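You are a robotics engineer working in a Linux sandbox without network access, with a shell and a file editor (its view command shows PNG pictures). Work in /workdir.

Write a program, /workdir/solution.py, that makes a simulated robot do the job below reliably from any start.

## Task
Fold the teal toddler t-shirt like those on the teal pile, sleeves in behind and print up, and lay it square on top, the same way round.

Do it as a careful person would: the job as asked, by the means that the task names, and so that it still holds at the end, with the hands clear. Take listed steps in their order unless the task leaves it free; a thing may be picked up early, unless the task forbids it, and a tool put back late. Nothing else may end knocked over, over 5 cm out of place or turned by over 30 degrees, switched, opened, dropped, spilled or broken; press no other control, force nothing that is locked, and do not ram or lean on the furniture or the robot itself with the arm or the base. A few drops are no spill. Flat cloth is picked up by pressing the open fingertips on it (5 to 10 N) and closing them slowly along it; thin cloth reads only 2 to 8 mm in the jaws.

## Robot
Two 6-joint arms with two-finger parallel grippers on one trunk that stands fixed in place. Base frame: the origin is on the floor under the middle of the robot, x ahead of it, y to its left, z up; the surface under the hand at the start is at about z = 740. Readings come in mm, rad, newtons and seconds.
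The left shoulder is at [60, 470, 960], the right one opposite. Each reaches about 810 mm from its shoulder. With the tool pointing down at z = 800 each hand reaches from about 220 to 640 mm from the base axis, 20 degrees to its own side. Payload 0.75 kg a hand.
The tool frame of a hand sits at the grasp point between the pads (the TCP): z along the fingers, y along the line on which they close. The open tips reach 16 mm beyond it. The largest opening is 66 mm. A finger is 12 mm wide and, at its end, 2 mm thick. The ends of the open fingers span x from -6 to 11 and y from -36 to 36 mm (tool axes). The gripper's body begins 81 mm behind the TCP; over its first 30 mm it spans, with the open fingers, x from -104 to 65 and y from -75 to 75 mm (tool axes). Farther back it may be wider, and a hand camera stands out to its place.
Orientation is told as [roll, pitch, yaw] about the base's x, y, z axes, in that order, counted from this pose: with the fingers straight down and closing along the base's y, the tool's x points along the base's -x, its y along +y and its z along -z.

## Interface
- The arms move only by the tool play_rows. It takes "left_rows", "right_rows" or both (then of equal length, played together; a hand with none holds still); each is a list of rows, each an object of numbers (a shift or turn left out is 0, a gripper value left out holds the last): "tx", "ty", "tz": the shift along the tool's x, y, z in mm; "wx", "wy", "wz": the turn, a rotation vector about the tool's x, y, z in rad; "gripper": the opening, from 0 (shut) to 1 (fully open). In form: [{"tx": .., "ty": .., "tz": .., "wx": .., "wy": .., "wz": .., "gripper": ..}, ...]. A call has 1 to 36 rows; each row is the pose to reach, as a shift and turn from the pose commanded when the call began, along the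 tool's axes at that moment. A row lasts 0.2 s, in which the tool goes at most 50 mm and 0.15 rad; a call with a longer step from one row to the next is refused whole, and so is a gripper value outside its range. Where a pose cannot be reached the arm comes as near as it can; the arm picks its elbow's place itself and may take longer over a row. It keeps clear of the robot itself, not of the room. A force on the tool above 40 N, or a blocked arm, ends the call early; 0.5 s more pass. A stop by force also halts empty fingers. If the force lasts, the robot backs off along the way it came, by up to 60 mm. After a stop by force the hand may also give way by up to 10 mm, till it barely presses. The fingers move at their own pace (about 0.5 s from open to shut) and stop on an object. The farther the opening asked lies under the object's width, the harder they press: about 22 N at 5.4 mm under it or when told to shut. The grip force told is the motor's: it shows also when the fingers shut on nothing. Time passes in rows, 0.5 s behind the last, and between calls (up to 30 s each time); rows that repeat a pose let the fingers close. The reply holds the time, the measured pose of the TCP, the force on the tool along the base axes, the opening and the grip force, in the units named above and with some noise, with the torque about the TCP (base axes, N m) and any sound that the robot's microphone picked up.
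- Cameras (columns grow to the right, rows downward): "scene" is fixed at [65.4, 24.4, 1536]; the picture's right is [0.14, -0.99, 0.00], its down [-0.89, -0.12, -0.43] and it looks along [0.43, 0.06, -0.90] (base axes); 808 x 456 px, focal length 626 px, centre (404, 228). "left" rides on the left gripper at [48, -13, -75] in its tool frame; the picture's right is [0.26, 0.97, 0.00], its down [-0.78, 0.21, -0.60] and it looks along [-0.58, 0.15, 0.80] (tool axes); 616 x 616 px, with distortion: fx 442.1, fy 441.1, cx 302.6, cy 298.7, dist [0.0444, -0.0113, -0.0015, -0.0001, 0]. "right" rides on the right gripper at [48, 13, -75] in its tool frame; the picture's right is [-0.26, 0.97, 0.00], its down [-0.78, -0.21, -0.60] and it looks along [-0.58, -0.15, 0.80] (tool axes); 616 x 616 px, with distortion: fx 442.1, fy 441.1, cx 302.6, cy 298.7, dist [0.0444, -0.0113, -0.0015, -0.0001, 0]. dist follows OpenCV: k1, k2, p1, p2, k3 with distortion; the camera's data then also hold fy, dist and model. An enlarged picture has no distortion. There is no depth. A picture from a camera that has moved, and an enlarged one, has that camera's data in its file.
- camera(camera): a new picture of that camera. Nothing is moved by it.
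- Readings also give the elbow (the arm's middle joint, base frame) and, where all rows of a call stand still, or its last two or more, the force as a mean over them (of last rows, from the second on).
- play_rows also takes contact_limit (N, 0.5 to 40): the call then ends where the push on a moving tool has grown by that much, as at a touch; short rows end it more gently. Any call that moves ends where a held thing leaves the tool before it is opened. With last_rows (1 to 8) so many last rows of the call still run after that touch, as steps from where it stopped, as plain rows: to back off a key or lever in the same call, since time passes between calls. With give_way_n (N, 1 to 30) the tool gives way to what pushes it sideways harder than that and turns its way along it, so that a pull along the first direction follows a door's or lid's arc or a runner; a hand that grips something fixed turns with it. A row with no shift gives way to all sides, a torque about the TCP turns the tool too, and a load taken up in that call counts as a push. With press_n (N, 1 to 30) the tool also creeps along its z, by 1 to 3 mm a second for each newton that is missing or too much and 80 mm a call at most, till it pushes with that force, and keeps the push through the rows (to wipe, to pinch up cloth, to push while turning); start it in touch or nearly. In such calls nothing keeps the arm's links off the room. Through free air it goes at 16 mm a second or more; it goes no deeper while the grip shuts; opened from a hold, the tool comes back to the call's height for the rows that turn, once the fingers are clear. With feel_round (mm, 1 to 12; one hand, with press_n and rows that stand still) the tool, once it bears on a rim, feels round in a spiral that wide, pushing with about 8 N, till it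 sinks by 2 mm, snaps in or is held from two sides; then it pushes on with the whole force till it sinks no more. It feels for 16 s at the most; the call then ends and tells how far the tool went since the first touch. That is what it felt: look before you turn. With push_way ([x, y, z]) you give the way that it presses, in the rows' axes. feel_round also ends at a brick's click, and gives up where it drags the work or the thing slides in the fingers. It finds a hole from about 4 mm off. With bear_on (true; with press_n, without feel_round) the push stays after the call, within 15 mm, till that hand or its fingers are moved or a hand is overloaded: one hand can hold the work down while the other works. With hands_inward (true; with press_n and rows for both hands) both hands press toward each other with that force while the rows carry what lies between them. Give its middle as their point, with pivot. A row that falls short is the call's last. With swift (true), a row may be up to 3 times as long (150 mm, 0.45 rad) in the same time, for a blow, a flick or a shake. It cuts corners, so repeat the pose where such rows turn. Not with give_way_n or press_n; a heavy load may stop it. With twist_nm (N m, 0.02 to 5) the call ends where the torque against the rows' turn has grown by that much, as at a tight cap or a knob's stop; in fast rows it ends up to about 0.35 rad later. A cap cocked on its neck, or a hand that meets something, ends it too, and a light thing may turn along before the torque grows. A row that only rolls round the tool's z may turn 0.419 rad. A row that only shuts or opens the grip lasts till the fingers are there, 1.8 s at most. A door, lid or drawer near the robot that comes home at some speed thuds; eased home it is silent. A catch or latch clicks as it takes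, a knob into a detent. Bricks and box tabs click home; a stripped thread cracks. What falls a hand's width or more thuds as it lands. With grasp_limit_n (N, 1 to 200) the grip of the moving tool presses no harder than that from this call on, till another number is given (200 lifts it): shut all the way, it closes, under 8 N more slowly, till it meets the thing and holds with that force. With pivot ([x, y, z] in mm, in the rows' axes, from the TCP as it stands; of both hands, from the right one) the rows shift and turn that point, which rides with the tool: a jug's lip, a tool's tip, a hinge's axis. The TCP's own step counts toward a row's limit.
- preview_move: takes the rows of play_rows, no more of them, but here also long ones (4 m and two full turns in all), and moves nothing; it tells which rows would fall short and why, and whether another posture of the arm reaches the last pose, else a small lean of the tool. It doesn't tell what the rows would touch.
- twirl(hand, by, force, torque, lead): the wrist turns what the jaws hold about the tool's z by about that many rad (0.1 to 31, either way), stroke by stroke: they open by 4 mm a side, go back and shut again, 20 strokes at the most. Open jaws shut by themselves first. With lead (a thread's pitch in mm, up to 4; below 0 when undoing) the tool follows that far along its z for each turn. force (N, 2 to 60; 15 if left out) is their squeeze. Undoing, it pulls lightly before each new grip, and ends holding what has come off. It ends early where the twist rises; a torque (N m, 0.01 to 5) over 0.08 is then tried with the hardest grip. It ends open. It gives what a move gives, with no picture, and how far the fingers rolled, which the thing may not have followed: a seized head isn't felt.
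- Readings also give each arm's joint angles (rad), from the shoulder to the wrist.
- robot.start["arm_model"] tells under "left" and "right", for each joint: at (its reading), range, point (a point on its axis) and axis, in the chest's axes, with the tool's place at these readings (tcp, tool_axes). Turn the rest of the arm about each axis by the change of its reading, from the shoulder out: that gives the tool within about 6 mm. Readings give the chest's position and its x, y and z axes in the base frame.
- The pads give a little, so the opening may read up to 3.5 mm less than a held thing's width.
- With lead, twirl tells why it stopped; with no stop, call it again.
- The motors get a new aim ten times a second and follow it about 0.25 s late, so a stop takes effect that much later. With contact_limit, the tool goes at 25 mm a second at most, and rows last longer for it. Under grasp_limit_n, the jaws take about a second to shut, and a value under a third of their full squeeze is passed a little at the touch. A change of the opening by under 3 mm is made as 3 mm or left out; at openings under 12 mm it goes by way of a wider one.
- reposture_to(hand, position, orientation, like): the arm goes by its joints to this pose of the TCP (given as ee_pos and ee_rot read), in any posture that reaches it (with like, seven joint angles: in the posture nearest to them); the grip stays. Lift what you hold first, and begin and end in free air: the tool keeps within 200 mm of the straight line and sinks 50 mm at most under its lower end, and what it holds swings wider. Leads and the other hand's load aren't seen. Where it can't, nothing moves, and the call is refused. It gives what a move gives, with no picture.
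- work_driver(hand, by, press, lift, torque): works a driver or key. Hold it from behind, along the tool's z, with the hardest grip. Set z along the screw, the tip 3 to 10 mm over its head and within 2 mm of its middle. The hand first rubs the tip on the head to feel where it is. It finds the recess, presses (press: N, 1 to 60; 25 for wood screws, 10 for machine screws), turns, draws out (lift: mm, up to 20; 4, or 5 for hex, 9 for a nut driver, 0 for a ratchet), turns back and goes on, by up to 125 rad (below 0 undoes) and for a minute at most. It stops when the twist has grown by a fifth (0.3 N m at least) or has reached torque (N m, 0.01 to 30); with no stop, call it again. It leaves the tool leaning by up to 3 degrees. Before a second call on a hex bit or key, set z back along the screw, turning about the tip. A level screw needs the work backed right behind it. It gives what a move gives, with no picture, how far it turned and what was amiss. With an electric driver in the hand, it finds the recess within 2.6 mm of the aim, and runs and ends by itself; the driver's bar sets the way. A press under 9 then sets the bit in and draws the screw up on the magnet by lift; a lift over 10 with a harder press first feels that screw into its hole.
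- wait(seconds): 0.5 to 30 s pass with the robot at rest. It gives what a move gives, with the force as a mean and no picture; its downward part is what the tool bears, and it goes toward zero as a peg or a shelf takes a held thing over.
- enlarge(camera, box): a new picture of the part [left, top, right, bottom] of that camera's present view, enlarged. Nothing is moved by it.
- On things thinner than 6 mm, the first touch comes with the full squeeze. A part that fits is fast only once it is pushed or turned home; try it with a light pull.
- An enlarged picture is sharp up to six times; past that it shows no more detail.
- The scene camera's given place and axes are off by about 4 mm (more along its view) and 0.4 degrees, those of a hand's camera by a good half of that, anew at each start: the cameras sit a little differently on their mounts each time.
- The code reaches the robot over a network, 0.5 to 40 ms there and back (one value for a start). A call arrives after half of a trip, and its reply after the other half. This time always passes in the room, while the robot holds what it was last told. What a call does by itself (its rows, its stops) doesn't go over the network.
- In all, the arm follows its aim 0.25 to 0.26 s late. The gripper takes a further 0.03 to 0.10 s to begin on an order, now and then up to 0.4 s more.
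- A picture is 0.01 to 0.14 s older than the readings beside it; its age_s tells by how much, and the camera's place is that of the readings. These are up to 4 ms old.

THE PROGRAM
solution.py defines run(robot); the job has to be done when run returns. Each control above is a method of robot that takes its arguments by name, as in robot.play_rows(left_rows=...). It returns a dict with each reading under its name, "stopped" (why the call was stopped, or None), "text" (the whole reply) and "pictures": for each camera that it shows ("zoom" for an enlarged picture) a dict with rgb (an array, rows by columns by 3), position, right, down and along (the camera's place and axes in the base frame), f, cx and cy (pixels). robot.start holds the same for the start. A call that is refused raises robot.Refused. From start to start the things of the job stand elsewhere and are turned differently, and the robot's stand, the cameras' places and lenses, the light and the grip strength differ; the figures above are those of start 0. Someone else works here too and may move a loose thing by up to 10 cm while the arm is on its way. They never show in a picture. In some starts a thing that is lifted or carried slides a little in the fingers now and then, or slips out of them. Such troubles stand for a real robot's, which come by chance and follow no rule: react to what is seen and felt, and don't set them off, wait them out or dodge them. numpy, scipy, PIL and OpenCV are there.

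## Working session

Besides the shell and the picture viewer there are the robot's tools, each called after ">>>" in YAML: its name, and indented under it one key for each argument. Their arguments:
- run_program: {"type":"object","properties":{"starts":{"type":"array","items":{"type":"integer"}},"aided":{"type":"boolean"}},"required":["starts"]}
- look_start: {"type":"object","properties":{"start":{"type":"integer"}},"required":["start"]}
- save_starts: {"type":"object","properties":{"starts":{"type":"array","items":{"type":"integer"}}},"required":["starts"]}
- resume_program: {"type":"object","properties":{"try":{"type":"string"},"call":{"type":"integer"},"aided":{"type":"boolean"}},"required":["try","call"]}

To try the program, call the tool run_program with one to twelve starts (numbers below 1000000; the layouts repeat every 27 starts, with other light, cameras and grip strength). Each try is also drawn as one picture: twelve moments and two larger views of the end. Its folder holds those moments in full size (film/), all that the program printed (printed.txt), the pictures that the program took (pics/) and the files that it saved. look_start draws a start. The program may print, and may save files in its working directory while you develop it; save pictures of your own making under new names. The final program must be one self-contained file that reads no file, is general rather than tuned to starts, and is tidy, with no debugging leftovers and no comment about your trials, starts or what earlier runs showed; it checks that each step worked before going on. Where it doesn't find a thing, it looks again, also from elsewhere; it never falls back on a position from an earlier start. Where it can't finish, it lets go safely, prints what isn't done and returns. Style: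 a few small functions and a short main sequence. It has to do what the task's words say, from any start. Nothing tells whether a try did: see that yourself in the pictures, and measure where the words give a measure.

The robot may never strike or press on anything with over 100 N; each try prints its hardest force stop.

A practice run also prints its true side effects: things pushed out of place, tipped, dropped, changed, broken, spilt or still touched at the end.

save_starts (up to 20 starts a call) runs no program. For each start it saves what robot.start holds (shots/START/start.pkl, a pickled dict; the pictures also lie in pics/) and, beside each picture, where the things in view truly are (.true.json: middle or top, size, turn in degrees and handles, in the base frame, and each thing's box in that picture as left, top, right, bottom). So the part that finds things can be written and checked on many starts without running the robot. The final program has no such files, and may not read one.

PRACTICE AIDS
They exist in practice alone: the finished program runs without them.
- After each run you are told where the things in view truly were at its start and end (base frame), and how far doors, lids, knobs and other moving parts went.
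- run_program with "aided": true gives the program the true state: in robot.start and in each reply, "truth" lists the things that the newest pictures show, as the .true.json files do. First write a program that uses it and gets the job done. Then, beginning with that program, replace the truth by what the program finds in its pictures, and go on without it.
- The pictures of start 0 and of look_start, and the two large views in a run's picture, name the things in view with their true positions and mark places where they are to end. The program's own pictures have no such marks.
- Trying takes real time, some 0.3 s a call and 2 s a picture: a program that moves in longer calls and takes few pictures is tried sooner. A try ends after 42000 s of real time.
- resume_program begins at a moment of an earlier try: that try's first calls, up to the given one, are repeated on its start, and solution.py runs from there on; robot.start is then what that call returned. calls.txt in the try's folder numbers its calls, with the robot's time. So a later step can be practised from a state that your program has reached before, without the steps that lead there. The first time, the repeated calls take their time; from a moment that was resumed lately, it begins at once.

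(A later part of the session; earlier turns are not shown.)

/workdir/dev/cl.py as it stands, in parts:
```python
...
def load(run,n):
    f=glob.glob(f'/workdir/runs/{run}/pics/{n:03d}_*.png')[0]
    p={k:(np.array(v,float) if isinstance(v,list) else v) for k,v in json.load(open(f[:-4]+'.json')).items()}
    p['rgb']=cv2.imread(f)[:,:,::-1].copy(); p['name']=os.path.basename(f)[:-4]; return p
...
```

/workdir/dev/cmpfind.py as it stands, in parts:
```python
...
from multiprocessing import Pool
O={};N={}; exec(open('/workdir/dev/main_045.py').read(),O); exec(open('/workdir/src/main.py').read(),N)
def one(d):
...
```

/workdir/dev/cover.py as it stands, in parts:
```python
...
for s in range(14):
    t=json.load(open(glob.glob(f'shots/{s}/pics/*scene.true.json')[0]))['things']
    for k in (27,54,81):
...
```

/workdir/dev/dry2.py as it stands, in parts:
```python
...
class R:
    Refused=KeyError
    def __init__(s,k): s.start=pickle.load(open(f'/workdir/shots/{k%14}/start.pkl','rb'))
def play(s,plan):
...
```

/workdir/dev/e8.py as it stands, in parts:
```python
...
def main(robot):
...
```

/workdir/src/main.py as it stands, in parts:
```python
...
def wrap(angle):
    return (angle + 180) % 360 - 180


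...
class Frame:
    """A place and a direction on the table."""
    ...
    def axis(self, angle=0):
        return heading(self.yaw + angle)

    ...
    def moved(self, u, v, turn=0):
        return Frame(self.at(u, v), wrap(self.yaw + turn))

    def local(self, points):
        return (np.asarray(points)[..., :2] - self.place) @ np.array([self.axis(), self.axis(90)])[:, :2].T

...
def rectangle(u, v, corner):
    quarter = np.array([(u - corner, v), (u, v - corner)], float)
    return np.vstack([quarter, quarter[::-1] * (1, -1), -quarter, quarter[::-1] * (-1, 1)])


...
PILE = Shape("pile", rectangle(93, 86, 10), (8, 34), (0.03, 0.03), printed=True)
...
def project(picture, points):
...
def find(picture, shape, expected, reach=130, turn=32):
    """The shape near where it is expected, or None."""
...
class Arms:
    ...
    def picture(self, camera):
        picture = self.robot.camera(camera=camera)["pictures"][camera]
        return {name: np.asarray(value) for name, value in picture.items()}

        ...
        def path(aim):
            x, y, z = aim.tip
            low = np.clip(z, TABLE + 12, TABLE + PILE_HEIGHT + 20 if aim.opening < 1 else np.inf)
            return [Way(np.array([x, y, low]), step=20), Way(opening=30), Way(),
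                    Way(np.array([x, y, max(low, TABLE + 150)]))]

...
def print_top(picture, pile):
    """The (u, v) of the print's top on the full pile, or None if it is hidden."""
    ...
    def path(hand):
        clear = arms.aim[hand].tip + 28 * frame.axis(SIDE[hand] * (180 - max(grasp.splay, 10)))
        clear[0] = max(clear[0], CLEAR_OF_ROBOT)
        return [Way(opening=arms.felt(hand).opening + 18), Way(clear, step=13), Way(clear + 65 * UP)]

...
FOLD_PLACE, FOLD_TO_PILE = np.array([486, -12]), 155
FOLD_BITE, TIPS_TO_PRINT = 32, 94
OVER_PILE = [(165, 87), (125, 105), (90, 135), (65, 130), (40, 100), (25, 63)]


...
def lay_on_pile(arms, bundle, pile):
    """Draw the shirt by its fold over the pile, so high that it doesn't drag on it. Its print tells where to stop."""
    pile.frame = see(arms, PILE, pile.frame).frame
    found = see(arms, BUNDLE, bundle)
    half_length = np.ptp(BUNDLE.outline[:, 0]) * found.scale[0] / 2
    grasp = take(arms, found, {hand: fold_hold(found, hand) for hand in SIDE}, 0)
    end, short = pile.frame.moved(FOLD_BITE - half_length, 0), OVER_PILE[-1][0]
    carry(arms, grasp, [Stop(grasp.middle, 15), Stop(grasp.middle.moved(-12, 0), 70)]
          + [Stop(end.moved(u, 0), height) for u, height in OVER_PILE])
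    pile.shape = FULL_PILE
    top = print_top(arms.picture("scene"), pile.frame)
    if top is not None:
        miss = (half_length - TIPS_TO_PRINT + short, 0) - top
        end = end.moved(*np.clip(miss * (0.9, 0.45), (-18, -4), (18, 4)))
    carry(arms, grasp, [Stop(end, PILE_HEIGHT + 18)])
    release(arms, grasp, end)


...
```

View /workdir/m.png

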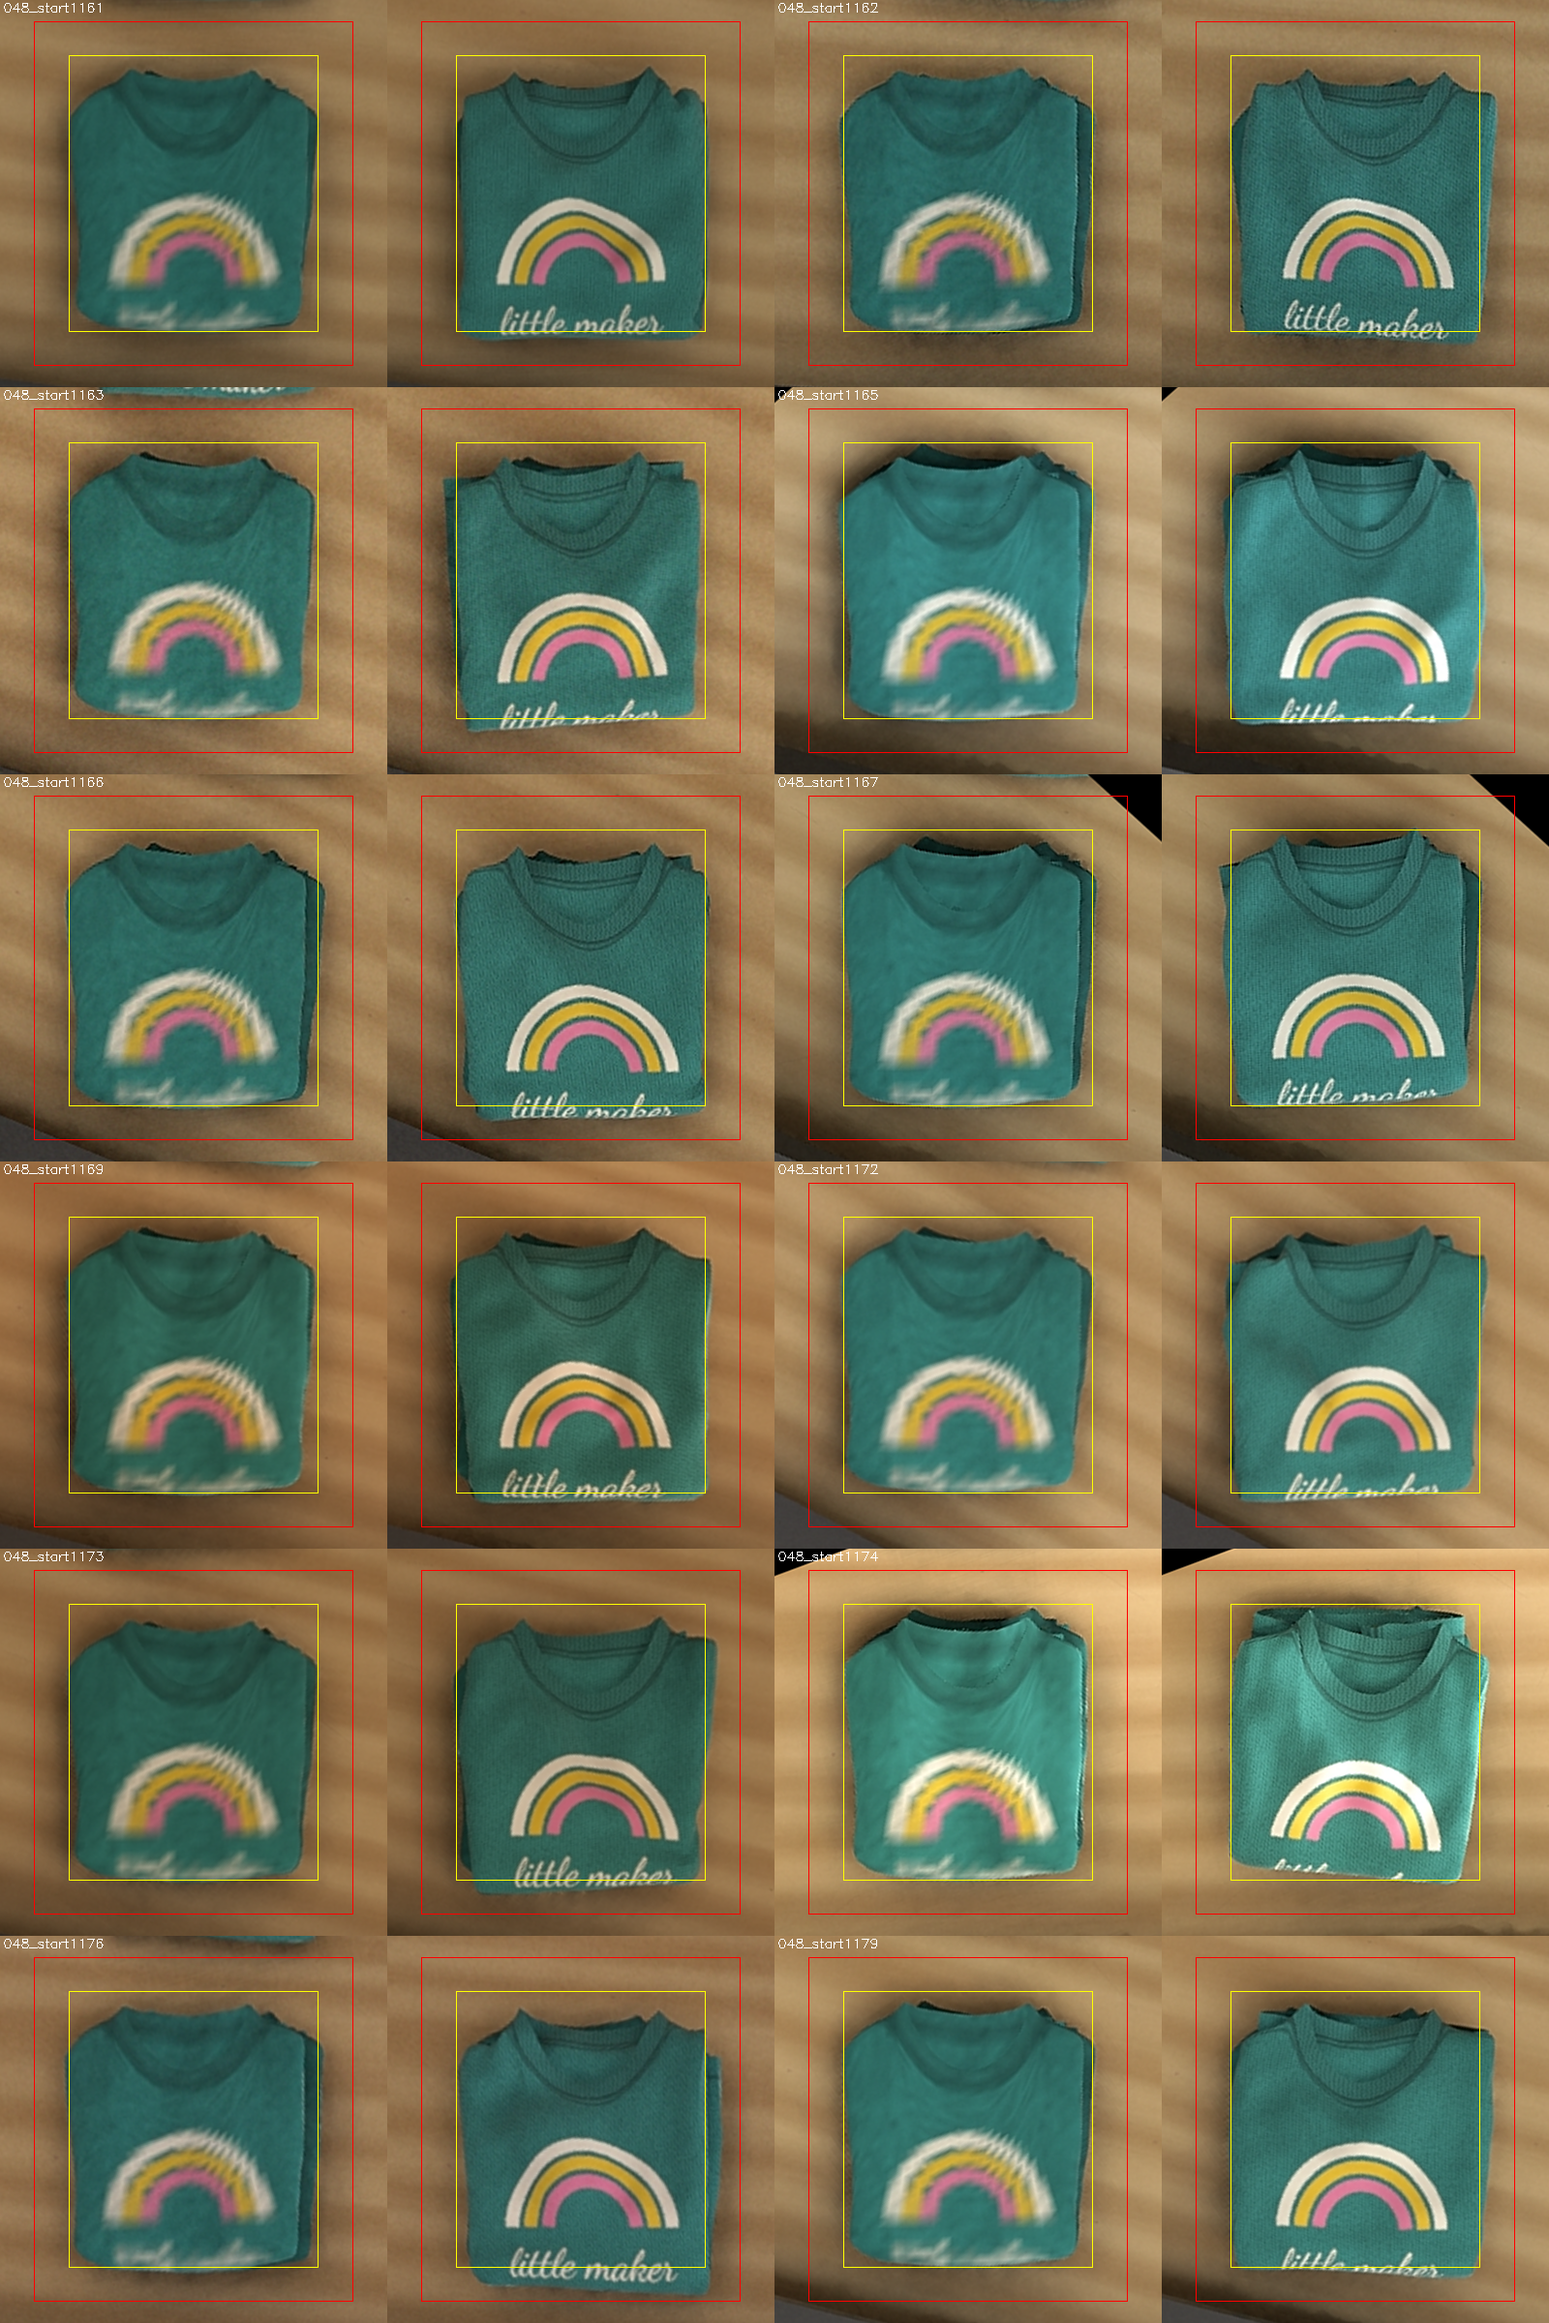

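View /workdir/dev/end_048.png

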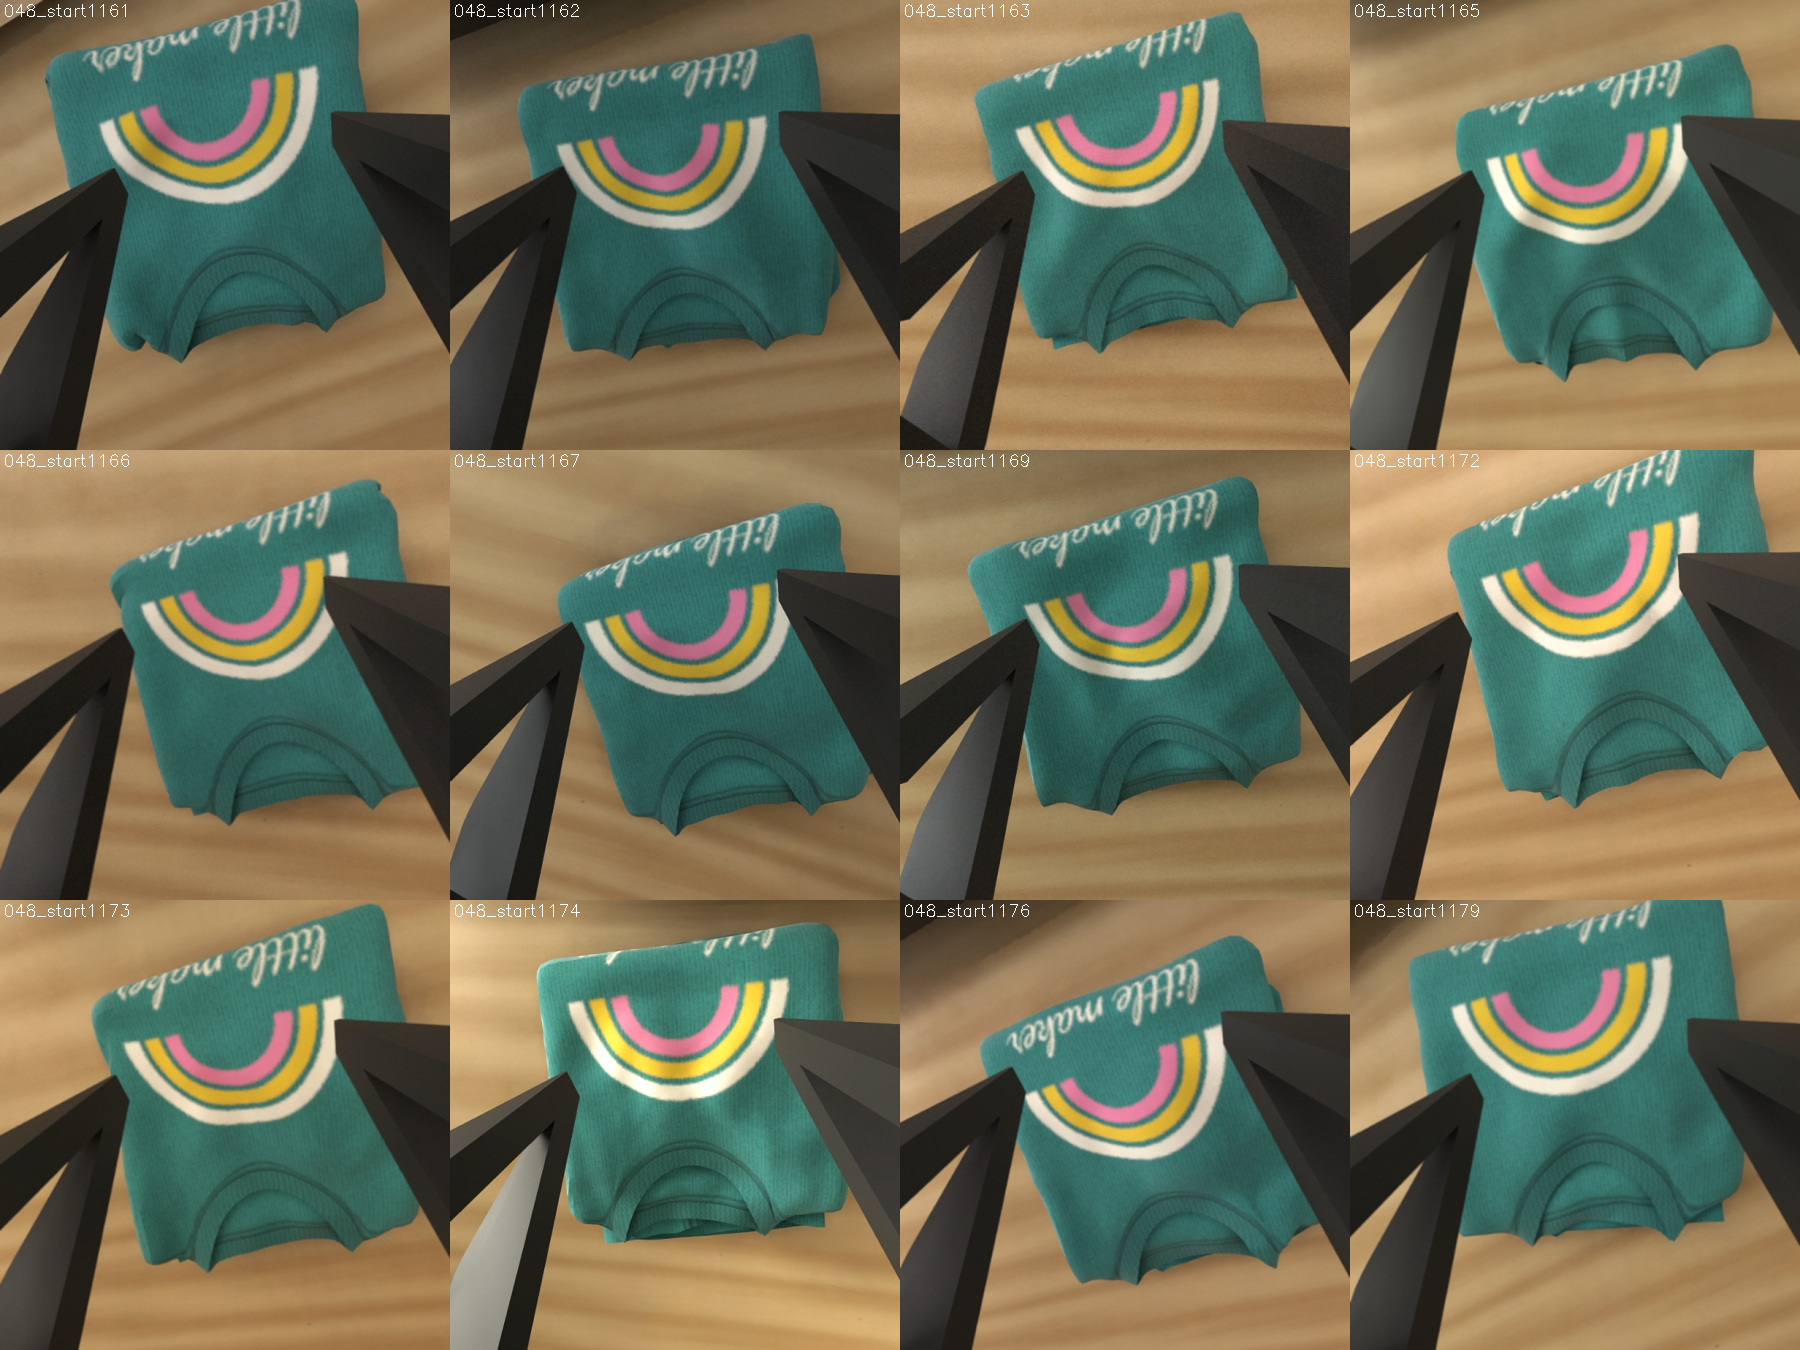

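```bash
cd /workdir; ls shots | head -50 | tr '\n' ' '; echo; f=$(ls shots/*/pics/*scene*.true.json | head -1); echo $f; python3 -c "
import json,sys
print(json.dumps(json.load(open('$f')),indent=0).replace('\n',' ')[:2500])"; cat dev/cl.py; cat dev/build.sh
cat > dev/t048.py <<'E'
import numpy as np
# start: shirt middle, hem corners, neck middle, top pile shirt (x,y,turn), lower pile shirt
T={1161:((349,-316),(430,-328),(418,-370),(444,-340),(367,-315,-106),(368,-318)),
1162:((322,-420),(403,-417),(402,-456),(418,-438),(340,-407,-96),(346,-409)),
1163:((413,-371),(496,-322),(510,-382),(504,-359),(427,-373,-83),(428,-369)),
1165:((366,-419),(451,-405),(450,-438),(464,-431),(375,-419,-93),(384,-421)),
1166:((457,-412),(538,-384),(548,-410),(551,-397),(473,-402,-80),(481,-396)),
1167:((447,-387),(511,-328),(523,-348),(536,-349),(453,-389,-64),(456,-389)),
1169:((366,-366),(444,-347),(448,-384),(464,-356),(383,-361,-87),(386,-362)),
1172:((437,-372),(524,-358),(529,-399),(534,-384),(452,-373,-95),(459,-374)),
1173:((390,-465),(473,-452),(482,-493),(488,-477),(406,-460,-93),(411,-463)),
1174:((319,-417),(402,-392),(414,-416),(406,-417),(324,-416,-79),(330,-411)),
1176:((349,-400),(435,-382),(420,-442),(450,-404),(376,-385,-93),(384,-387)),
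1179:((364,-399),(458,-415),(428,-455),(447,-435),(381,-396,-111),(379,-399))}
A=[]
for s,(m,h1,h2,n,p,q) in T.items():
    a=np.radians(p[2]+90); R=np.array([[np.cos(a),np.sin(a)],[-np.sin(a),np.cos(a)]])
    L=lambda x:R@(np.array(x,float)-p[:2])
    r=np.r_[L(m),L(n),(L(h1)+L(h2))/2,L(q)]; A.append(r); print(s,np.round(r))
print('      middle   neck    hem    lower'); print(np.round(np.mean(A,0),1)); print(np.round(np.std(A,0),1))
E
python3 dev/t048.py
```

```text
0 1 10 108 11 12 13 2 27 28 29 3 30 31 32 33 34 35 36 37 38 39 4 5 54 55 56 57 58 59 6 60 61 62 63 64 65 66 7 8 81 82 83 84 85 86 87 88 89 9 
shots/0/pics/000_scene.true.json
{ "time_s": 0.0, "things": [ { "name": "teal toddler t-shirt", "centre": [ 439.0, 89.0, 742.0 ], "corners": [ [ 215.0, -33.0, 742.0 ], [ 508.0, -153.0, 743.0 ], [ 570.0, 303.0, 743.0 ], [ 256.0, 265.0, 743.0 ] ], "top_z": 748.0, "own_corners": [ [ 215.0, -33.0, 742.0 ], [ 256.0, 265.0, 743.0 ], [ 570.0, 303.0, 743.0 ], [ 508.0, -153.0, 743.0 ] ], "lies_open": 1.0, "neck": [ 617.0, 64.0, 742.0 ], "box": [ 246, 116, 576, 405 ] }, { "name": "folded teal t-shirt", "centre": [ 377.0, -301.0, 770.0 ], "size": [ 180.0, 199.0, 20.0 ], "yaw": -104.0, "tilt": 0, "foot_top_z": [ 760.0, 781.0 ], "box": [ 615, 235, 768, 393 ] }, { "name": "folded teal t-shirt", "centre": [ 381.0, -298.0, 750.0 ], "size": [ 180.0, 199.0, 20.0 ], "yaw": -107.0, "tilt": 0, "foot_top_z": [ 737.0, 762.0 ], "box": [ 604, 257, 726, 391 ] } ] }
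"""cl.py RUN START names... : top views of a clean run's pictures with the fitted pile"""
import sys,json,glob,os; sys.path.insert(0,'/workdir/dev')
import numpy as np, cv2
from vis import top,save
def load(run,n):
    f=glob.glob(f'/workdir/runs/{run}/pics/{n:03d}_*.png')[0]
    p={k:(np.array(v,float) if isinstance(v,list) else v) for k,v in json.load(open(f[:-4]+'.json')).items()}
    p['rgb']=cv2.imread(f)[:,:,::-1].copy(); p['name']=os.path.basename(f)[:-4]; return p
def view(run,n,x=(800,160),y=(250,-700),z=775,res=2):
    p=load(run,n); im=np.ascontiguousarray(top(p,z,x,y,res))
    for X in range(200,800,100): cv2.line(im,(0,int((x[0]-X)/res)),(8,int((x[0]-X)/res)),(255,255,0)); cv2.putText(im,str(X),(10,int((x[0]-X)/res)+4),0,0.3,(255,255,0))
    for Y in range(-700,400,100): cv2.putText(im,str(Y),(int((y[0]-Y)/res)-10,im.shape[0]-3),0,0.3,(255,255,0))
    cv2.putText(im,run[-2:]+' '+p['name'],(3,12),0,0.45,(255,255,0),1); return im
def sheet(ims,cols):
    while len(ims)%cols: ims.append(np.zeros_like(ims[0]))
    save(np.vstack([np.hstack(ims[i:i+cols]) for i in range(0,len(ims),cols)]))
if __name__=='__main__':
    ims=[]
    for a in sys.argv[2:]:
        r,ns=a.split(':'); ims+=[view(r,int(n)) for n in ns.split(',')]
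    sheet(ims,int(sys.argv[1]))
#!/bin/bash
# build.sh [variant file]: with an argument, a dev build
cd /workdir
cp src/main.py dev/clean.py
if [ -n "$1" ]; then cat dev/clean.py dev/hook.py $1 > solution.py; else cp dev/clean.py solution.py; fi
python3 -m py_compile solution.py && wc -l dev/clean.py
1161 [-17.  -6.  81.  -3.  64. -17.   2.  -3.]
1162 [-17. -15.  81. -23.  65. -23.   6.  -1.]
1163 [-14.   4.  78.   5.  78.  12.   1.   4.]
1165 [-9. -0. 90. -7. 76.  1.  9. -2.]
1166 [-17.  -7.  78.  -9.  70.  -7.   9.   5.]
1167 [-5.  4. 92. -0. 80. 18.  3. -1.]
1169 [-17.  -4.  81.   1.  63.  -8.   3.  -1.]
1172 [-15.  -0.  83.  -4.  75.   1.   7.  -0.]
1173 [-16.  -6.  83. -13.  72.  -9.   5.  -3.]
1174 [ -5.  -0.  80. -17.  85.  -4.   7.   4.]
1176 [-26. -16.  75. -15.  53. -24.   8.  -2.]
1179 [-15.  -9.  76. -13.  72. -14.  -1.  -4.]
      middle   neck    hem    lower
[-14.4  -4.6  81.4  -8.1  71.   -6.2   5.   -0.3]
[ 5.7  6.3  4.9  7.7  8.3 12.2  3.1  2.7]
```

```bash
cd /workdir; cat > dev/truebox.py <<'E'
"""the pile's top shirt, rectified in its true frame and averaged over saved starts"""
import sys,glob,os,json,pickle; sys.path.insert(0,'/workdir/dev')
from cl import sheet
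exec(open('/workdir/src/main.py').read())
RES=0.35; H=130
def rect(p,fr,z):
    s=np.arange(H,-H,-RES); U,V=np.meshgrid(s,s,indexing='ij')
    P=np.append(fr.place,z)+U[...,None]*fr.axis()+V[...,None]*fr.axis(90)
    c,r=project(p,P); ok=(c>1)&(r>1)&(c<p['rgb'].shape[1]-1)&(r<p['rgb'].shape[0]-1)
    return cv2.remap(p['rgb'],(c-.5).astype(np.float32),(r-.5).astype(np.float32),cv2.INTER_CUBIC).astype(float),ok
S=0;N=0;F=[]
for d in sorted(glob.glob('shots/*')):
    st=pickle.load(open(d+'/start.pkl','rb')); p={k:np.asarray(v) for k,v in st['pictures']['scene'].items()}
    th=[t for t in json.load(open(glob.glob(d+'/pics/*scene.true.json')[0]))['things'] if 'size' in t and t['centre'][2]>765]
    if not th: continue
    t=th[0]; fr=Frame(t['centre'],t['yaw']+90)
    im,ok=rect(p,fr,778)
    if ok.mean()<0.6: continue
    S=S+im*ok[...,None];N=N+ok
    f=find(p,PILE,fr)
    if f and ok.mean()>0.8: F.append([*fr.local(f.frame.place),wrap(f.frame.yaw-fr.yaw)])
print(len(F),np.round(np.mean(F,0),1),np.round(np.std(F,0),1),N.max())
im=np.ascontiguousarray((S/np.maximum(N,1)[...,None]).astype(np.uint8))
f=lambda a:int((H-a)/RES); cv2.rectangle(im,(f(90),f(99.5)),(f(-90),f(-99.5)),(255,255,0),1)
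for k in range(-120,121,10):
    cv2.line(im,(f(0)-4,f(k)),(f(0)+4,f(k)),(255,0,0)); cv2.line(im,(f(k),f(0)-4),(f(k),f(0)+4),(255,0,0))
    if k%20==0: cv2.putText(im,str(k),(f(0)+6,f(k)+4),0,0.35,(255,255,255))
cv2.imwrite('dev/truebox.png',im[:,:,::-1])
E
python3 dev/truebox.py
```

```text
27 [ 0.4  3.6 -0.1] [5.7 5.1 0.9] 40
```

View /workdir/dev/truebox.png

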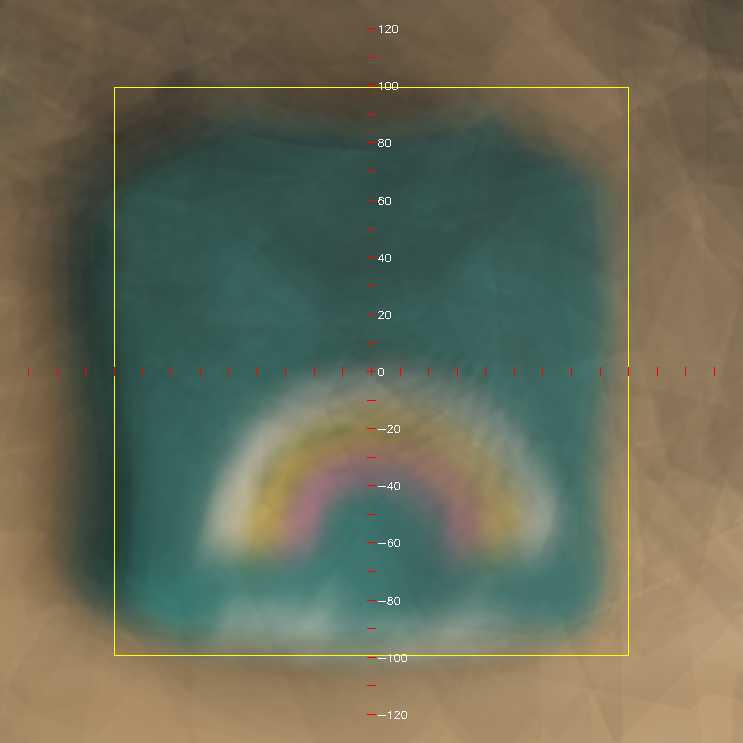

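```bash
cd /workdir; cat > dev/prn.py <<'E'
"""prn.py RUN...: the rainbow of the laid shirt against that of the pile, and the stack's ends, in the pile's fitted frame"""
import sys,glob,os; sys.path.insert(0,'/workdir/dev')
from cl import load
exec(open('/workdir/src/main.py').read())
RES=1.0; H=140
s=np.arange(H,-H,-RES); U,V=np.meshgrid(s,s,indexing='ij')
def rect(p,fr,z):
    P=np.append(fr.place,z)+U[...,None]*fr.axis()+V[...,None]*fr.axis(90)
    c,r=project(p,P); return cv2.GaussianBlur(cv2.remap(p['rgb'],(c-.5).astype(np.float32),(r-.5).astype(np.float32),cv2.INTER_CUBIC).astype(np.float32),(0,0),1)
def bow(im):
    r,g,b=im.transpose(2,0,1); teal=(g-r)/(g+r+8)>0.1
    m=(r>np.median(g[teal]))&~teal&(abs(V)<78)&(U>-72)&(U<30)
    top=np.percentile(U[m],99); k=m&(U>top-50)
    mid=teal&(abs(V)<25); tips=teal&(abs(V)>35)&(abs(V)<65)
    return np.array([top,V[k].mean(),np.percentile(U[mid|tips],0.3),np.percentile(U[tips],99.8)])
A=[]
for R in sys.argv[1:]:
  for d in sorted(glob.glob(f'/workdir/runs/{R}_start*')):
    run=os.path.basename(d); fs=sorted(os.path.basename(f) for f in glob.glob(d+'/pics/*.png'))
    sc=[int(f[:3]) for f in fs if 'scene' in f]; l=[int(f[:3]) for f in fs if 'left' in f][-1]
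    b=load(run,[n for n in sc if n<l][-2]); a=load(run,[n for n in sc if n>l][1])
    fr=find(b,PILE,Frame((330,-30),5)).frame
    x,y=bow(rect(b,fr,780)),bow(rect(a,fr,797))
    A.append(np.r_[x,y,y-x]); print(run,np.round(x),np.round(y),np.round(y-x))
np.set_printoptions(suppress=True,linewidth=150)
print('pile: top v fold tips | stack | difference'); print(np.round(np.mean(A,0),1)); print(np.round(np.std(A,0),1))
E
python3 dev/prn.py 047 048
```

```text
047_start1114 [ -1.   1. -94.  91.] [ -1.  -2. -97.  95.] [ 0. -4. -3.  4.]
047_start1127 [ -1.   3. -92.  91.] [  0.  -1. -93.  95.] [ 1. -4. -1.  4.]
047_start1137 [ -2.   2. -90.  90.] [  2.  -1. -91.  99.] [ 4. -4. -1.  9.]
047_start1141 [ -1.   1. -91. 140.] [  -3.   -3. -101.   88.] [ -2.  -4. -10. -52.]
047_start1143 [ -1.   1. -92.  93.] [ -7.  -2. -94. 100.] [-6. -3. -2.  7.]
047_start1144 [ -2.   3. -93.  91.] [  1.  -7. -94.  97.] [  3. -10.  -1.   6.]
047_start1148 [ -1.   1. -93.  91.] [   5.   -1. -104.   93.] [  6.  -2. -11.   2.]
047_start1150 [ -2.   0. -92.  94.] [  -5.    7. -102.   90.] [ -3.   7. -10.  -4.]
047_start1151 [ -2.   4. -94. 140.] [ -5. -10. -95.  86.] [ -3. -14.  -1. -54.]
047_start1154 [ -1.   2. -93.  92.] [ -4.   2. -98.  91.] [-3.  0. -5. -1.]
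047_start1159 [ -1.   0. -92.  91.] [  0.  -4. -92.  98.] [ 1. -4.  0.  7.]
047_start1160 [ -0.   1. -93.  91.] [ -8.  -7. -94.  94.] [-8. -8. -1.  3.]
048_start1161 [ -1.   1. -94.  89.] [  -3.    2. -101.   87.] [-2.  1. -7. -2.]
048_start1162 [ -1.   3. -96.  89.] [  -4.   -7. -102.   84.] [ -3. -10.  -6.  -5.]
048_start1163 [ -1.   1. -92. 140.] [ -7.   0. -98.  90.] [ -6.  -1.  -6. -50.]
048_start1165 [ -4.   2. -93.  97.] [ -8.  -5. -94. 100.] [-4. -8. -1.  3.]
048_start1166 [ -2.   3. -95.  90.] [ -12.   -6. -103.   87.] [-10.  -8.  -8.  -3.]
048_start1167 [ -3.   3. -93.  92.] [ -2.  -1. -92. 100.] [ 1. -4.  1.  8.]
048_start1169 [ -1.   1. -91.  91.] [  -3.    1. -100.   88.] [-2. -0. -9. -3.]
048_start1172 [ -1.   3. -92.  91.] [ -7.  -6. -98.  91.] [-6. -9. -6.  0.]
048_start1173 [ -2.   2. -94.  87.] [  -8.   -5. -105.   87.] [ -6.  -7. -11.   0.]
048_start1174 [ -3.   0. -89.  98.] [ -9.   0. -92. 101.] [-6.  0. -3.  3.]
048_start1176 [ -1.   3. -98. 140.] [  -7.   -7. -114.   82.] [ -6. -10. -16. -58.]
048_start1179 [ -0.   1. -92.  92.] [ -8.  -2. -96.  89.] [-8. -4. -4. -3.]
pile: top v fold tips | stack | difference
[ -1.5   1.7 -92.8  99.6  -4.3  -2.8 -97.9  92.2  -2.8  -4.5  -5.1  -7.4]
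[ 0.9  1.1  1.8 18.2  4.   3.8  5.3  5.5  4.   4.6  4.3 21. ]
```

```bash
cd /workdir; python3 - <<'E'
p='src/main.py'; s=open(p).read()
def rep(a,b):
    global s
    assert s.count(a)==1,a; s=s.replace(a,b)
rep("FOLD_BITE, TIPS_TO_PRINT = 32, 94\n","FOLD_BITE, TIPS_TO_PRINT = 32, 94\nAIM_ON_PILE = 5, 4\n")
rep("    end, short = pile.frame.moved(FOLD_BITE - half_length, 0), OVER_PILE[-1][0]\n",
    "    aim = pile.frame.moved(*AIM_ON_PILE)\n    end, short = aim.moved(FOLD_BITE - half_length, 0), OVER_PILE[-1][0]\n")
rep('print_top(arms.picture("scene"), pile.frame)','print_top(arms.picture("scene"), aim)')
open(p,'w').write(s)
E
dev/build.sh; diff dev/main_047.py solution.py; cp src/main.py dev/main_049.py
```

```text
939 dev/clean.py
763a764
> AIM_ON_PILE = 5, 4
894c895,896
<     end, short = pile.frame.moved(FOLD_BITE - half_length, 0), OVER_PILE[-1][0]
---
>     aim = pile.frame.moved(*AIM_ON_PILE)
>     end, short = aim.moved(FOLD_BITE - half_length, 0), OVER_PILE[-1][0]
898c900
<     top = print_top(arms.picture("scene"), pile.frame)
---
>     top = print_top(arms.picture("scene"), aim)
```

>>> run_program:
  starts: [1180,1182,1183,1184,1185,1187,1189,1193,1201,1203,1204,1205]

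```text
start 1180: the program ran to its end; ended at 295 s after 196 calls; force stops 0; side effects: none; picture: runs/049_start1180/film.png
truly, at the start (base frame, mm): teal toddler t-shirt middle [442.0, 53.0, 742.0], its own corners (two of the hem, then the upper outer ends) [[237.0, -98.0, 742.0], [236.0, 203.0, 743.0], [542.0, 284.0, 743.0], [544.0, -177.0, 743.0]], the middle of its top edge [622.0, 54.0, 742.0], 100% lying open; folded teal t-shirt middle [437.0, -449.0, 770.0], turned -104.0 degrees; folded teal t-shirt middle [441.0, -446.0, 750.0], turned -107.0 degrees
truly, at the end (base frame, mm): teal toddler t-shirt middle [437.0, -443.0, 793.0], its own corners (two of the hem, then the upper outer ends) [[510.0, -463.0, 789.0], [510.0, -502.0, 790.0], [406.0, -487.0, 792.0], [417.0, -401.0, 785.0]], the middle of its top edge [528.0, -469.0, 790.0], 29% lying open; folded teal t-shirt middle [447.0, -433.0, 770.0], turned -103.0 degrees; folded teal t-shirt middle [453.0, -434.0, 750.0], turned -101.0 degrees

start 1182: the program ran to its end; ended at 279 s after 183 calls; force stops 0; side effects: none; picture: runs/049_start1182/film.png
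truly, at the start (base frame, mm): teal toddler t-shirt middle [429.0, 65.0, 742.0], its own corners (two of the hem, then the upper outer ends) [[231.0, -95.0, 742.0], [217.0, 206.0, 743.0], [519.0, 300.0, 743.0], [541.0, -160.0, 743.0]], the middle of its top edge [609.0, 74.0, 742.0], 100% lying open; folded teal t-shirt middle [334.0, -344.0, 770.0], turned -104.0 degrees; folded teal t-shirt middle [338.0, -341.0, 750.0], turned -106.0 degrees
truly, at the end (base frame, mm): teal toddler t-shirt middle [317.0, -340.0, 792.0], its own corners (two of the hem, then the upper outer ends) [[407.0, -342.0, 790.0], [383.0, -387.0, 790.0], [346.0, -329.0, 793.0], [317.0, -341.0, 792.0]], the middle of its top edge [406.0, -376.0, 788.0], 30% lying open; folded teal t-shirt middle [321.0, -336.0, 770.0], turned -107.0 degrees; folded teal t-shirt middle [324.0, -339.0, 750.0], turned -106.0 degrees

start 1183: the program ran to its end; ended at 291 s after 198 calls; force stops 0; side effects: none; picture: runs/049_start1183/film.png
truly, at the start (base frame, mm): teal toddler t-shirt middle [416.0, 67.0, 742.0], its own corners (two of the hem, then the upper outer ends) [[196.0, -62.0, 742.0], [228.0, 238.0, 742.0], [540.0, 285.0, 743.0], [492.0, -173.0, 743.0]], the middle of its top edge [595.0, 48.0, 742.0], 100% lying open; folded teal t-shirt middle [330.0, -363.0, 770.0], turned -97.0 degrees; folded teal t-shirt middle [334.0, -359.0, 750.0], turned -100.0 degrees
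truly, at the end (base frame, mm): teal toddler t-shirt middle [313.0, -366.0, 792.0], its own corners (two of the hem, then the upper outer ends) [[407.0, -358.0, 790.0], [388.0, -419.0, 789.0], [333.0, -363.0, 786.0], [299.0, -338.0, 787.0]], the middle of its top edge [405.0, -376.0, 789.0], 30% lying open; folded teal t-shirt middle [326.0, -369.0, 750.0], turned -101.0 degrees

start 1184: the program ran to its end; ended at 297 s after 195 calls; force stops 0; side effects: none; picture: runs/049_start1184/film.png
truly, at the start (base frame, mm): teal toddler t-shirt middle [432.0, 3.0, 742.0], its own corners (two of the hem, then the upper outer ends) [[242.0, -166.0, 742.0], [213.0, 134.0, 743.0], [510.0, 242.0, 743.0], [554.0, -216.0, 743.0]], the middle of its top edge [611.0, 21.0, 742.0], 100% lying open; folded teal t-shirt middle [462.0, -442.0, 770.0], turned -67.0 degrees; folded teal t-shirt middle [465.0, -431.0, 750.0], turned -70.0 degrees
truly, at the end (base frame, mm): teal toddler t-shirt middle [483.0, -431.0, 792.0], its own corners (two of the hem, then the upper outer ends) [[560.0, -388.0, 790.0], [575.0, -427.0, 789.0], [496.0, -400.0, 790.0], [435.0, -409.0, 795.0]], the middle of its top edge [570.0, -397.0, 788.0], 29% lying open; folded teal t-shirt middle [486.0, -425.0, 770.0], turned -68.0 degrees; folded teal t-shirt middle [495.0, -419.0, 750.0], turned -69.0 degrees

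start 1185: the program ran to its end; ended at 283 s after 193 calls; force stops 0; side effects: none; picture: runs/049_start1185/film.png
truly, at the start (base frame, mm): teal toddler t-shirt middle [412.0, 22.0, 742.0], its own corners (two of the hem, then the upper outer ends) [[196.0, -113.0, 742.0], [219.0, 187.0, 743.0], [530.0, 244.0, 743.0], [495.0, -216.0, 743.0]], the middle of its top edge [591.0, 8.0, 742.0], 100% lying open; folded teal t-shirt middle [365.0, -409.0, 770.0], turned -111.0 degrees; folded teal t-shirt middle [369.0, -407.0, 750.0], turned -114.0 degrees
truly, at the end (base frame, mm): teal toddler t-shirt middle [358.0, -391.0, 792.0], its own corners (two of the hem, then the upper outer ends) [[435.0, -404.0, 789.0], [427.0, -448.0, 790.0], [370.0, -385.0, 786.0], [347.0, -336.0, 789.0]], the middle of its top edge [448.0, -433.0, 784.0], 29% lying open; folded teal t-shirt middle [364.0, -396.0, 770.0], turned -111.0 degrees; folded teal t-shirt middle [362.0, -398.0, 750.0], turned -112.0 degrees

start 1187: the program ran to its end; ended at 281 s after 193 calls; force stops 0; side effects: none; picture: runs/049_start1187/film.png
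truly, at the start (base frame, mm): teal toddler t-shirt middle [439.0, 62.0, 742.0], its own corners (two of the hem, then the upper outer ends) [[269.0, -128.0, 742.0], [207.0, 167.0, 743.0], [490.0, 308.0, 743.0], [585.0, -142.0, 743.0]], the middle of its top edge [615.0, 99.0, 742.0], 100% lying open; folded teal t-shirt middle [469.0, -438.0, 770.0], turned -81.0 degrees; folded teal t-shirt middle [474.0, -429.0, 750.0], turned -84.0 degrees
truly, at the end (base frame, mm): teal toddler t-shirt middle [482.0, -436.0, 792.0], its own corners (two of the hem, then the upper outer ends) [[564.0, -400.0, 789.0], [563.0, -461.0, 790.0], [505.0, -435.0, 786.0], [445.0, -398.0, 791.0]], the middle of its top edge [580.0, -424.0, 782.0], 30% lying open; folded teal t-shirt middle [492.0, -429.0, 770.0], turned -82.0 degrees; folded teal t-shirt middle [502.0, -426.0, 750.0], turned -82.0 degrees

start 1189: the program ran to its end; ended at 297 s after 201 calls; force stops 0; side effects: none; picture: runs/049_start1189/film.png
truly, at the start (base frame, mm): teal toddler t-shirt middle [433.0, 64.0, 742.0], its own corners (two of the hem, then the upper outer ends) [[233.0, -93.0, 742.0], [223.0, 208.0, 743.0], [526.0, 298.0, 743.0], [542.0, -162.0, 743.0]], the middle of its top edge [613.0, 70.0, 742.0], 100% lying open; folded teal t-shirt middle [320.0, -409.0, 770.0], turned -94.0 degrees; folded teal t-shirt middle [325.0, -404.0, 750.0], turned -96.0 degrees
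truly, at the end (base frame, mm): teal toddler t-shirt middle [320.0, -408.0, 792.0], its own corners (two of the hem, then the upper outer ends) [[407.0, -386.0, 789.0], [400.0, -442.0, 790.0], [349.0, -376.0, 801.0], [287.0, -353.0, 790.0]], the middle of its top edge [417.0, -418.0, 786.0], 29% lying open; folded teal t-shirt middle [315.0, -407.0, 770.0], turned -98.0 degrees; folded teal t-shirt middle [317.0, -409.0, 750.0], turned -98.0 degrees

start 1193: the program ran to its end; ended at 283 s after 196 calls; force stops 0; side effects: none; picture: runs/049_start1193/film.png
truly, at the start (base frame, mm): teal toddler t-shirt middle [438.0, 49.0, 742.0], its own corners (two of the hem, then the upper outer ends) [[217.0, -77.0, 742.0], [251.0, 222.0, 742.0], [564.0, 267.0, 743.0], [512.0, -191.0, 743.0]], the middle of its top edge [617.0, 29.0, 742.0], 100% lying open; folded teal t-shirt middle [454.0, -430.0, 770.0], turned -81.0 degrees; folded teal t-shirt middle [459.0, -420.0, 750.0], turned -84.0 degrees
truly, at the end (base frame, mm): teal toddler t-shirt middle [451.0, -412.0, 792.0], its own corners (two of the hem, then the upper outer ends) [[547.0, -378.0, 790.0], [553.0, -436.0, 790.0], [437.0, -434.0, 794.0], [423.0, -392.0, 786.0]], the middle of its top edge [540.0, -402.0, 787.0], 30% lying open; folded teal t-shirt middle [454.0, -410.0, 770.0], turned -83.0 degrees; folded teal t-shirt middle [462.0, -404.0, 750.0], turned -81.0 degrees

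start 1201: the program ran to its end; ended at 299 s after 202 calls; force stops 0; side effects: none; picture: runs/049_start1201/film.png
truly, at the start (base frame, mm): teal toddler t-shirt middle [460.0, 15.0, 742.0], its own corners (two of the hem, then the upper outer ends) [[256.0, -137.0, 742.0], [254.0, 164.0, 742.0], [559.0, 246.0, 743.0], [563.0, -214.0, 743.0]], the middle of its top edge [640.0, 17.0, 742.0], 100% lying open; folded teal t-shirt middle [333.0, -415.0, 770.0], turned -75.0 degrees; folded teal t-shirt middle [337.0, -405.0, 750.0], turned -77.0 degrees
truly, at the end (base frame, mm): teal toddler t-shirt middle [319.0, -411.0, 792.0], its own corners (two of the hem, then the upper outer ends) [[395.0, -366.0, 790.0], [402.0, -428.0, 790.0], [340.0, -370.0, 799.0], [271.0, -370.0, 790.0]], the middle of its top edge [417.0, -389.0, 782.0], 28% lying open; folded teal t-shirt middle [326.0, -413.0, 770.0], turned -79.0 degrees; folded teal t-shirt middle [328.0, -410.0, 750.0], turned -79.0 degrees

start 1203: the program ran to its end; ended at 281 s after 189 calls; force stops 0; side effects: none; picture: runs/049_start1203/film.png
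truly, at the start (base frame, mm): teal toddler t-shirt middle [438.0, 12.0, 742.0], its own corners (two of the hem, then the upper outer ends) [[234.0, -140.0, 742.0], [232.0, 162.0, 743.0], [538.0, 243.0, 743.0], [540.0, -218.0, 743.0]], the middle of its top edge [618.0, 13.0, 742.0], 100% lying open; folded teal t-shirt middle [339.0, -398.0, 770.0], turned -101.0 degrees; folded teal t-shirt middle [344.0, -394.0, 750.0], turned -104.0 degrees
truly, at the end (base frame, mm): teal toddler t-shirt middle [341.0, -374.0, 792.0], its own corners (two of the hem, then the upper outer ends) [[424.0, -359.0, 790.0], [407.0, -425.0, 789.0], [347.0, -367.0, 796.0], [319.0, -370.0, 786.0]], the middle of its top edge [448.0, -383.0, 781.0], 30% lying open; folded teal t-shirt middle [349.0, -377.0, 770.0], turned -99.0 degrees; folded teal t-shirt middle [352.0, -379.0, 750.0], turned -99.0 degrees

start 1204: the program ran to its end; ended at 311 s after 208 calls; force stops 0; side effects: none; picture: runs/049_start1204/film.png
truly, at the start (base frame, mm): teal toddler t-shirt middle [422.0, 110.0, 742.0], its own corners (two of the hem, then the upper outer ends) [[264.0, -88.0, 742.0], [185.0, 202.0, 743.0], [460.0, 359.0, 743.0], [580.0, -85.0, 743.0]], the middle of its top edge [596.0, 157.0, 742.0], 100% lying open; folded teal t-shirt middle [357.0, -259.0, 770.0], turned -67.0 degrees; folded teal t-shirt middle [359.0, -248.0, 750.0], turned -69.0 degrees
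truly, at the end (base frame, mm): teal toddler t-shirt middle [354.0, -281.0, 792.0], its own corners (two of the hem, then the upper outer ends) [[427.0, -226.0, 790.0], [444.0, -291.0, 789.0], [352.0, -314.0, 791.0], [350.0, -236.0, 790.0]], the middle of its top edge [446.0, -253.0, 787.0], 29% lying open; folded teal t-shirt middle [364.0, -280.0, 770.0], turned -74.0 degrees; folded teal t-shirt middle [371.0, -273.0, 750.0], turned -73.0 degrees

start 1205: the program ran to its end; ended at 291 s after 199 calls; force stops 0; side effects: none; picture: runs/049_start1205/film.png
truly, at the start (base frame, mm): teal toddler t-shirt middle [436.0, -52.0, 742.0], its own corners (two of the hem, then the upper outer ends) [[275.0, -249.0, 742.0], [200.0, 43.0, 743.0], [476.0, 196.0, 743.0], [591.0, -250.0, 743.0]], the middle of its top edge [610.0, -7.0, 742.0], 100% lying open; folded teal t-shirt middle [356.0, -478.0, 770.0], turned -64.0 degrees; folded teal t-shirt middle [358.0, -469.0, 750.0], turned -66.0 degrees
truly, at the end (base frame, mm): teal toddler t-shirt middle [374.0, -478.0, 793.0], its own corners (two of the hem, then the upper outer ends) [[447.0, -433.0, 789.0], [458.0, -466.0, 792.0], [364.0, -489.0, 786.0], [347.0, -458.0, 790.0]], the middle of its top edge [466.0, -452.0, 793.0], 29% lying open; folded teal t-shirt middle [375.0, -465.0, 770.0], turned -68.0 degrees; folded teal t-shirt middle [380.0, -462.0, 750.0], turned -67.0 degrees
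```

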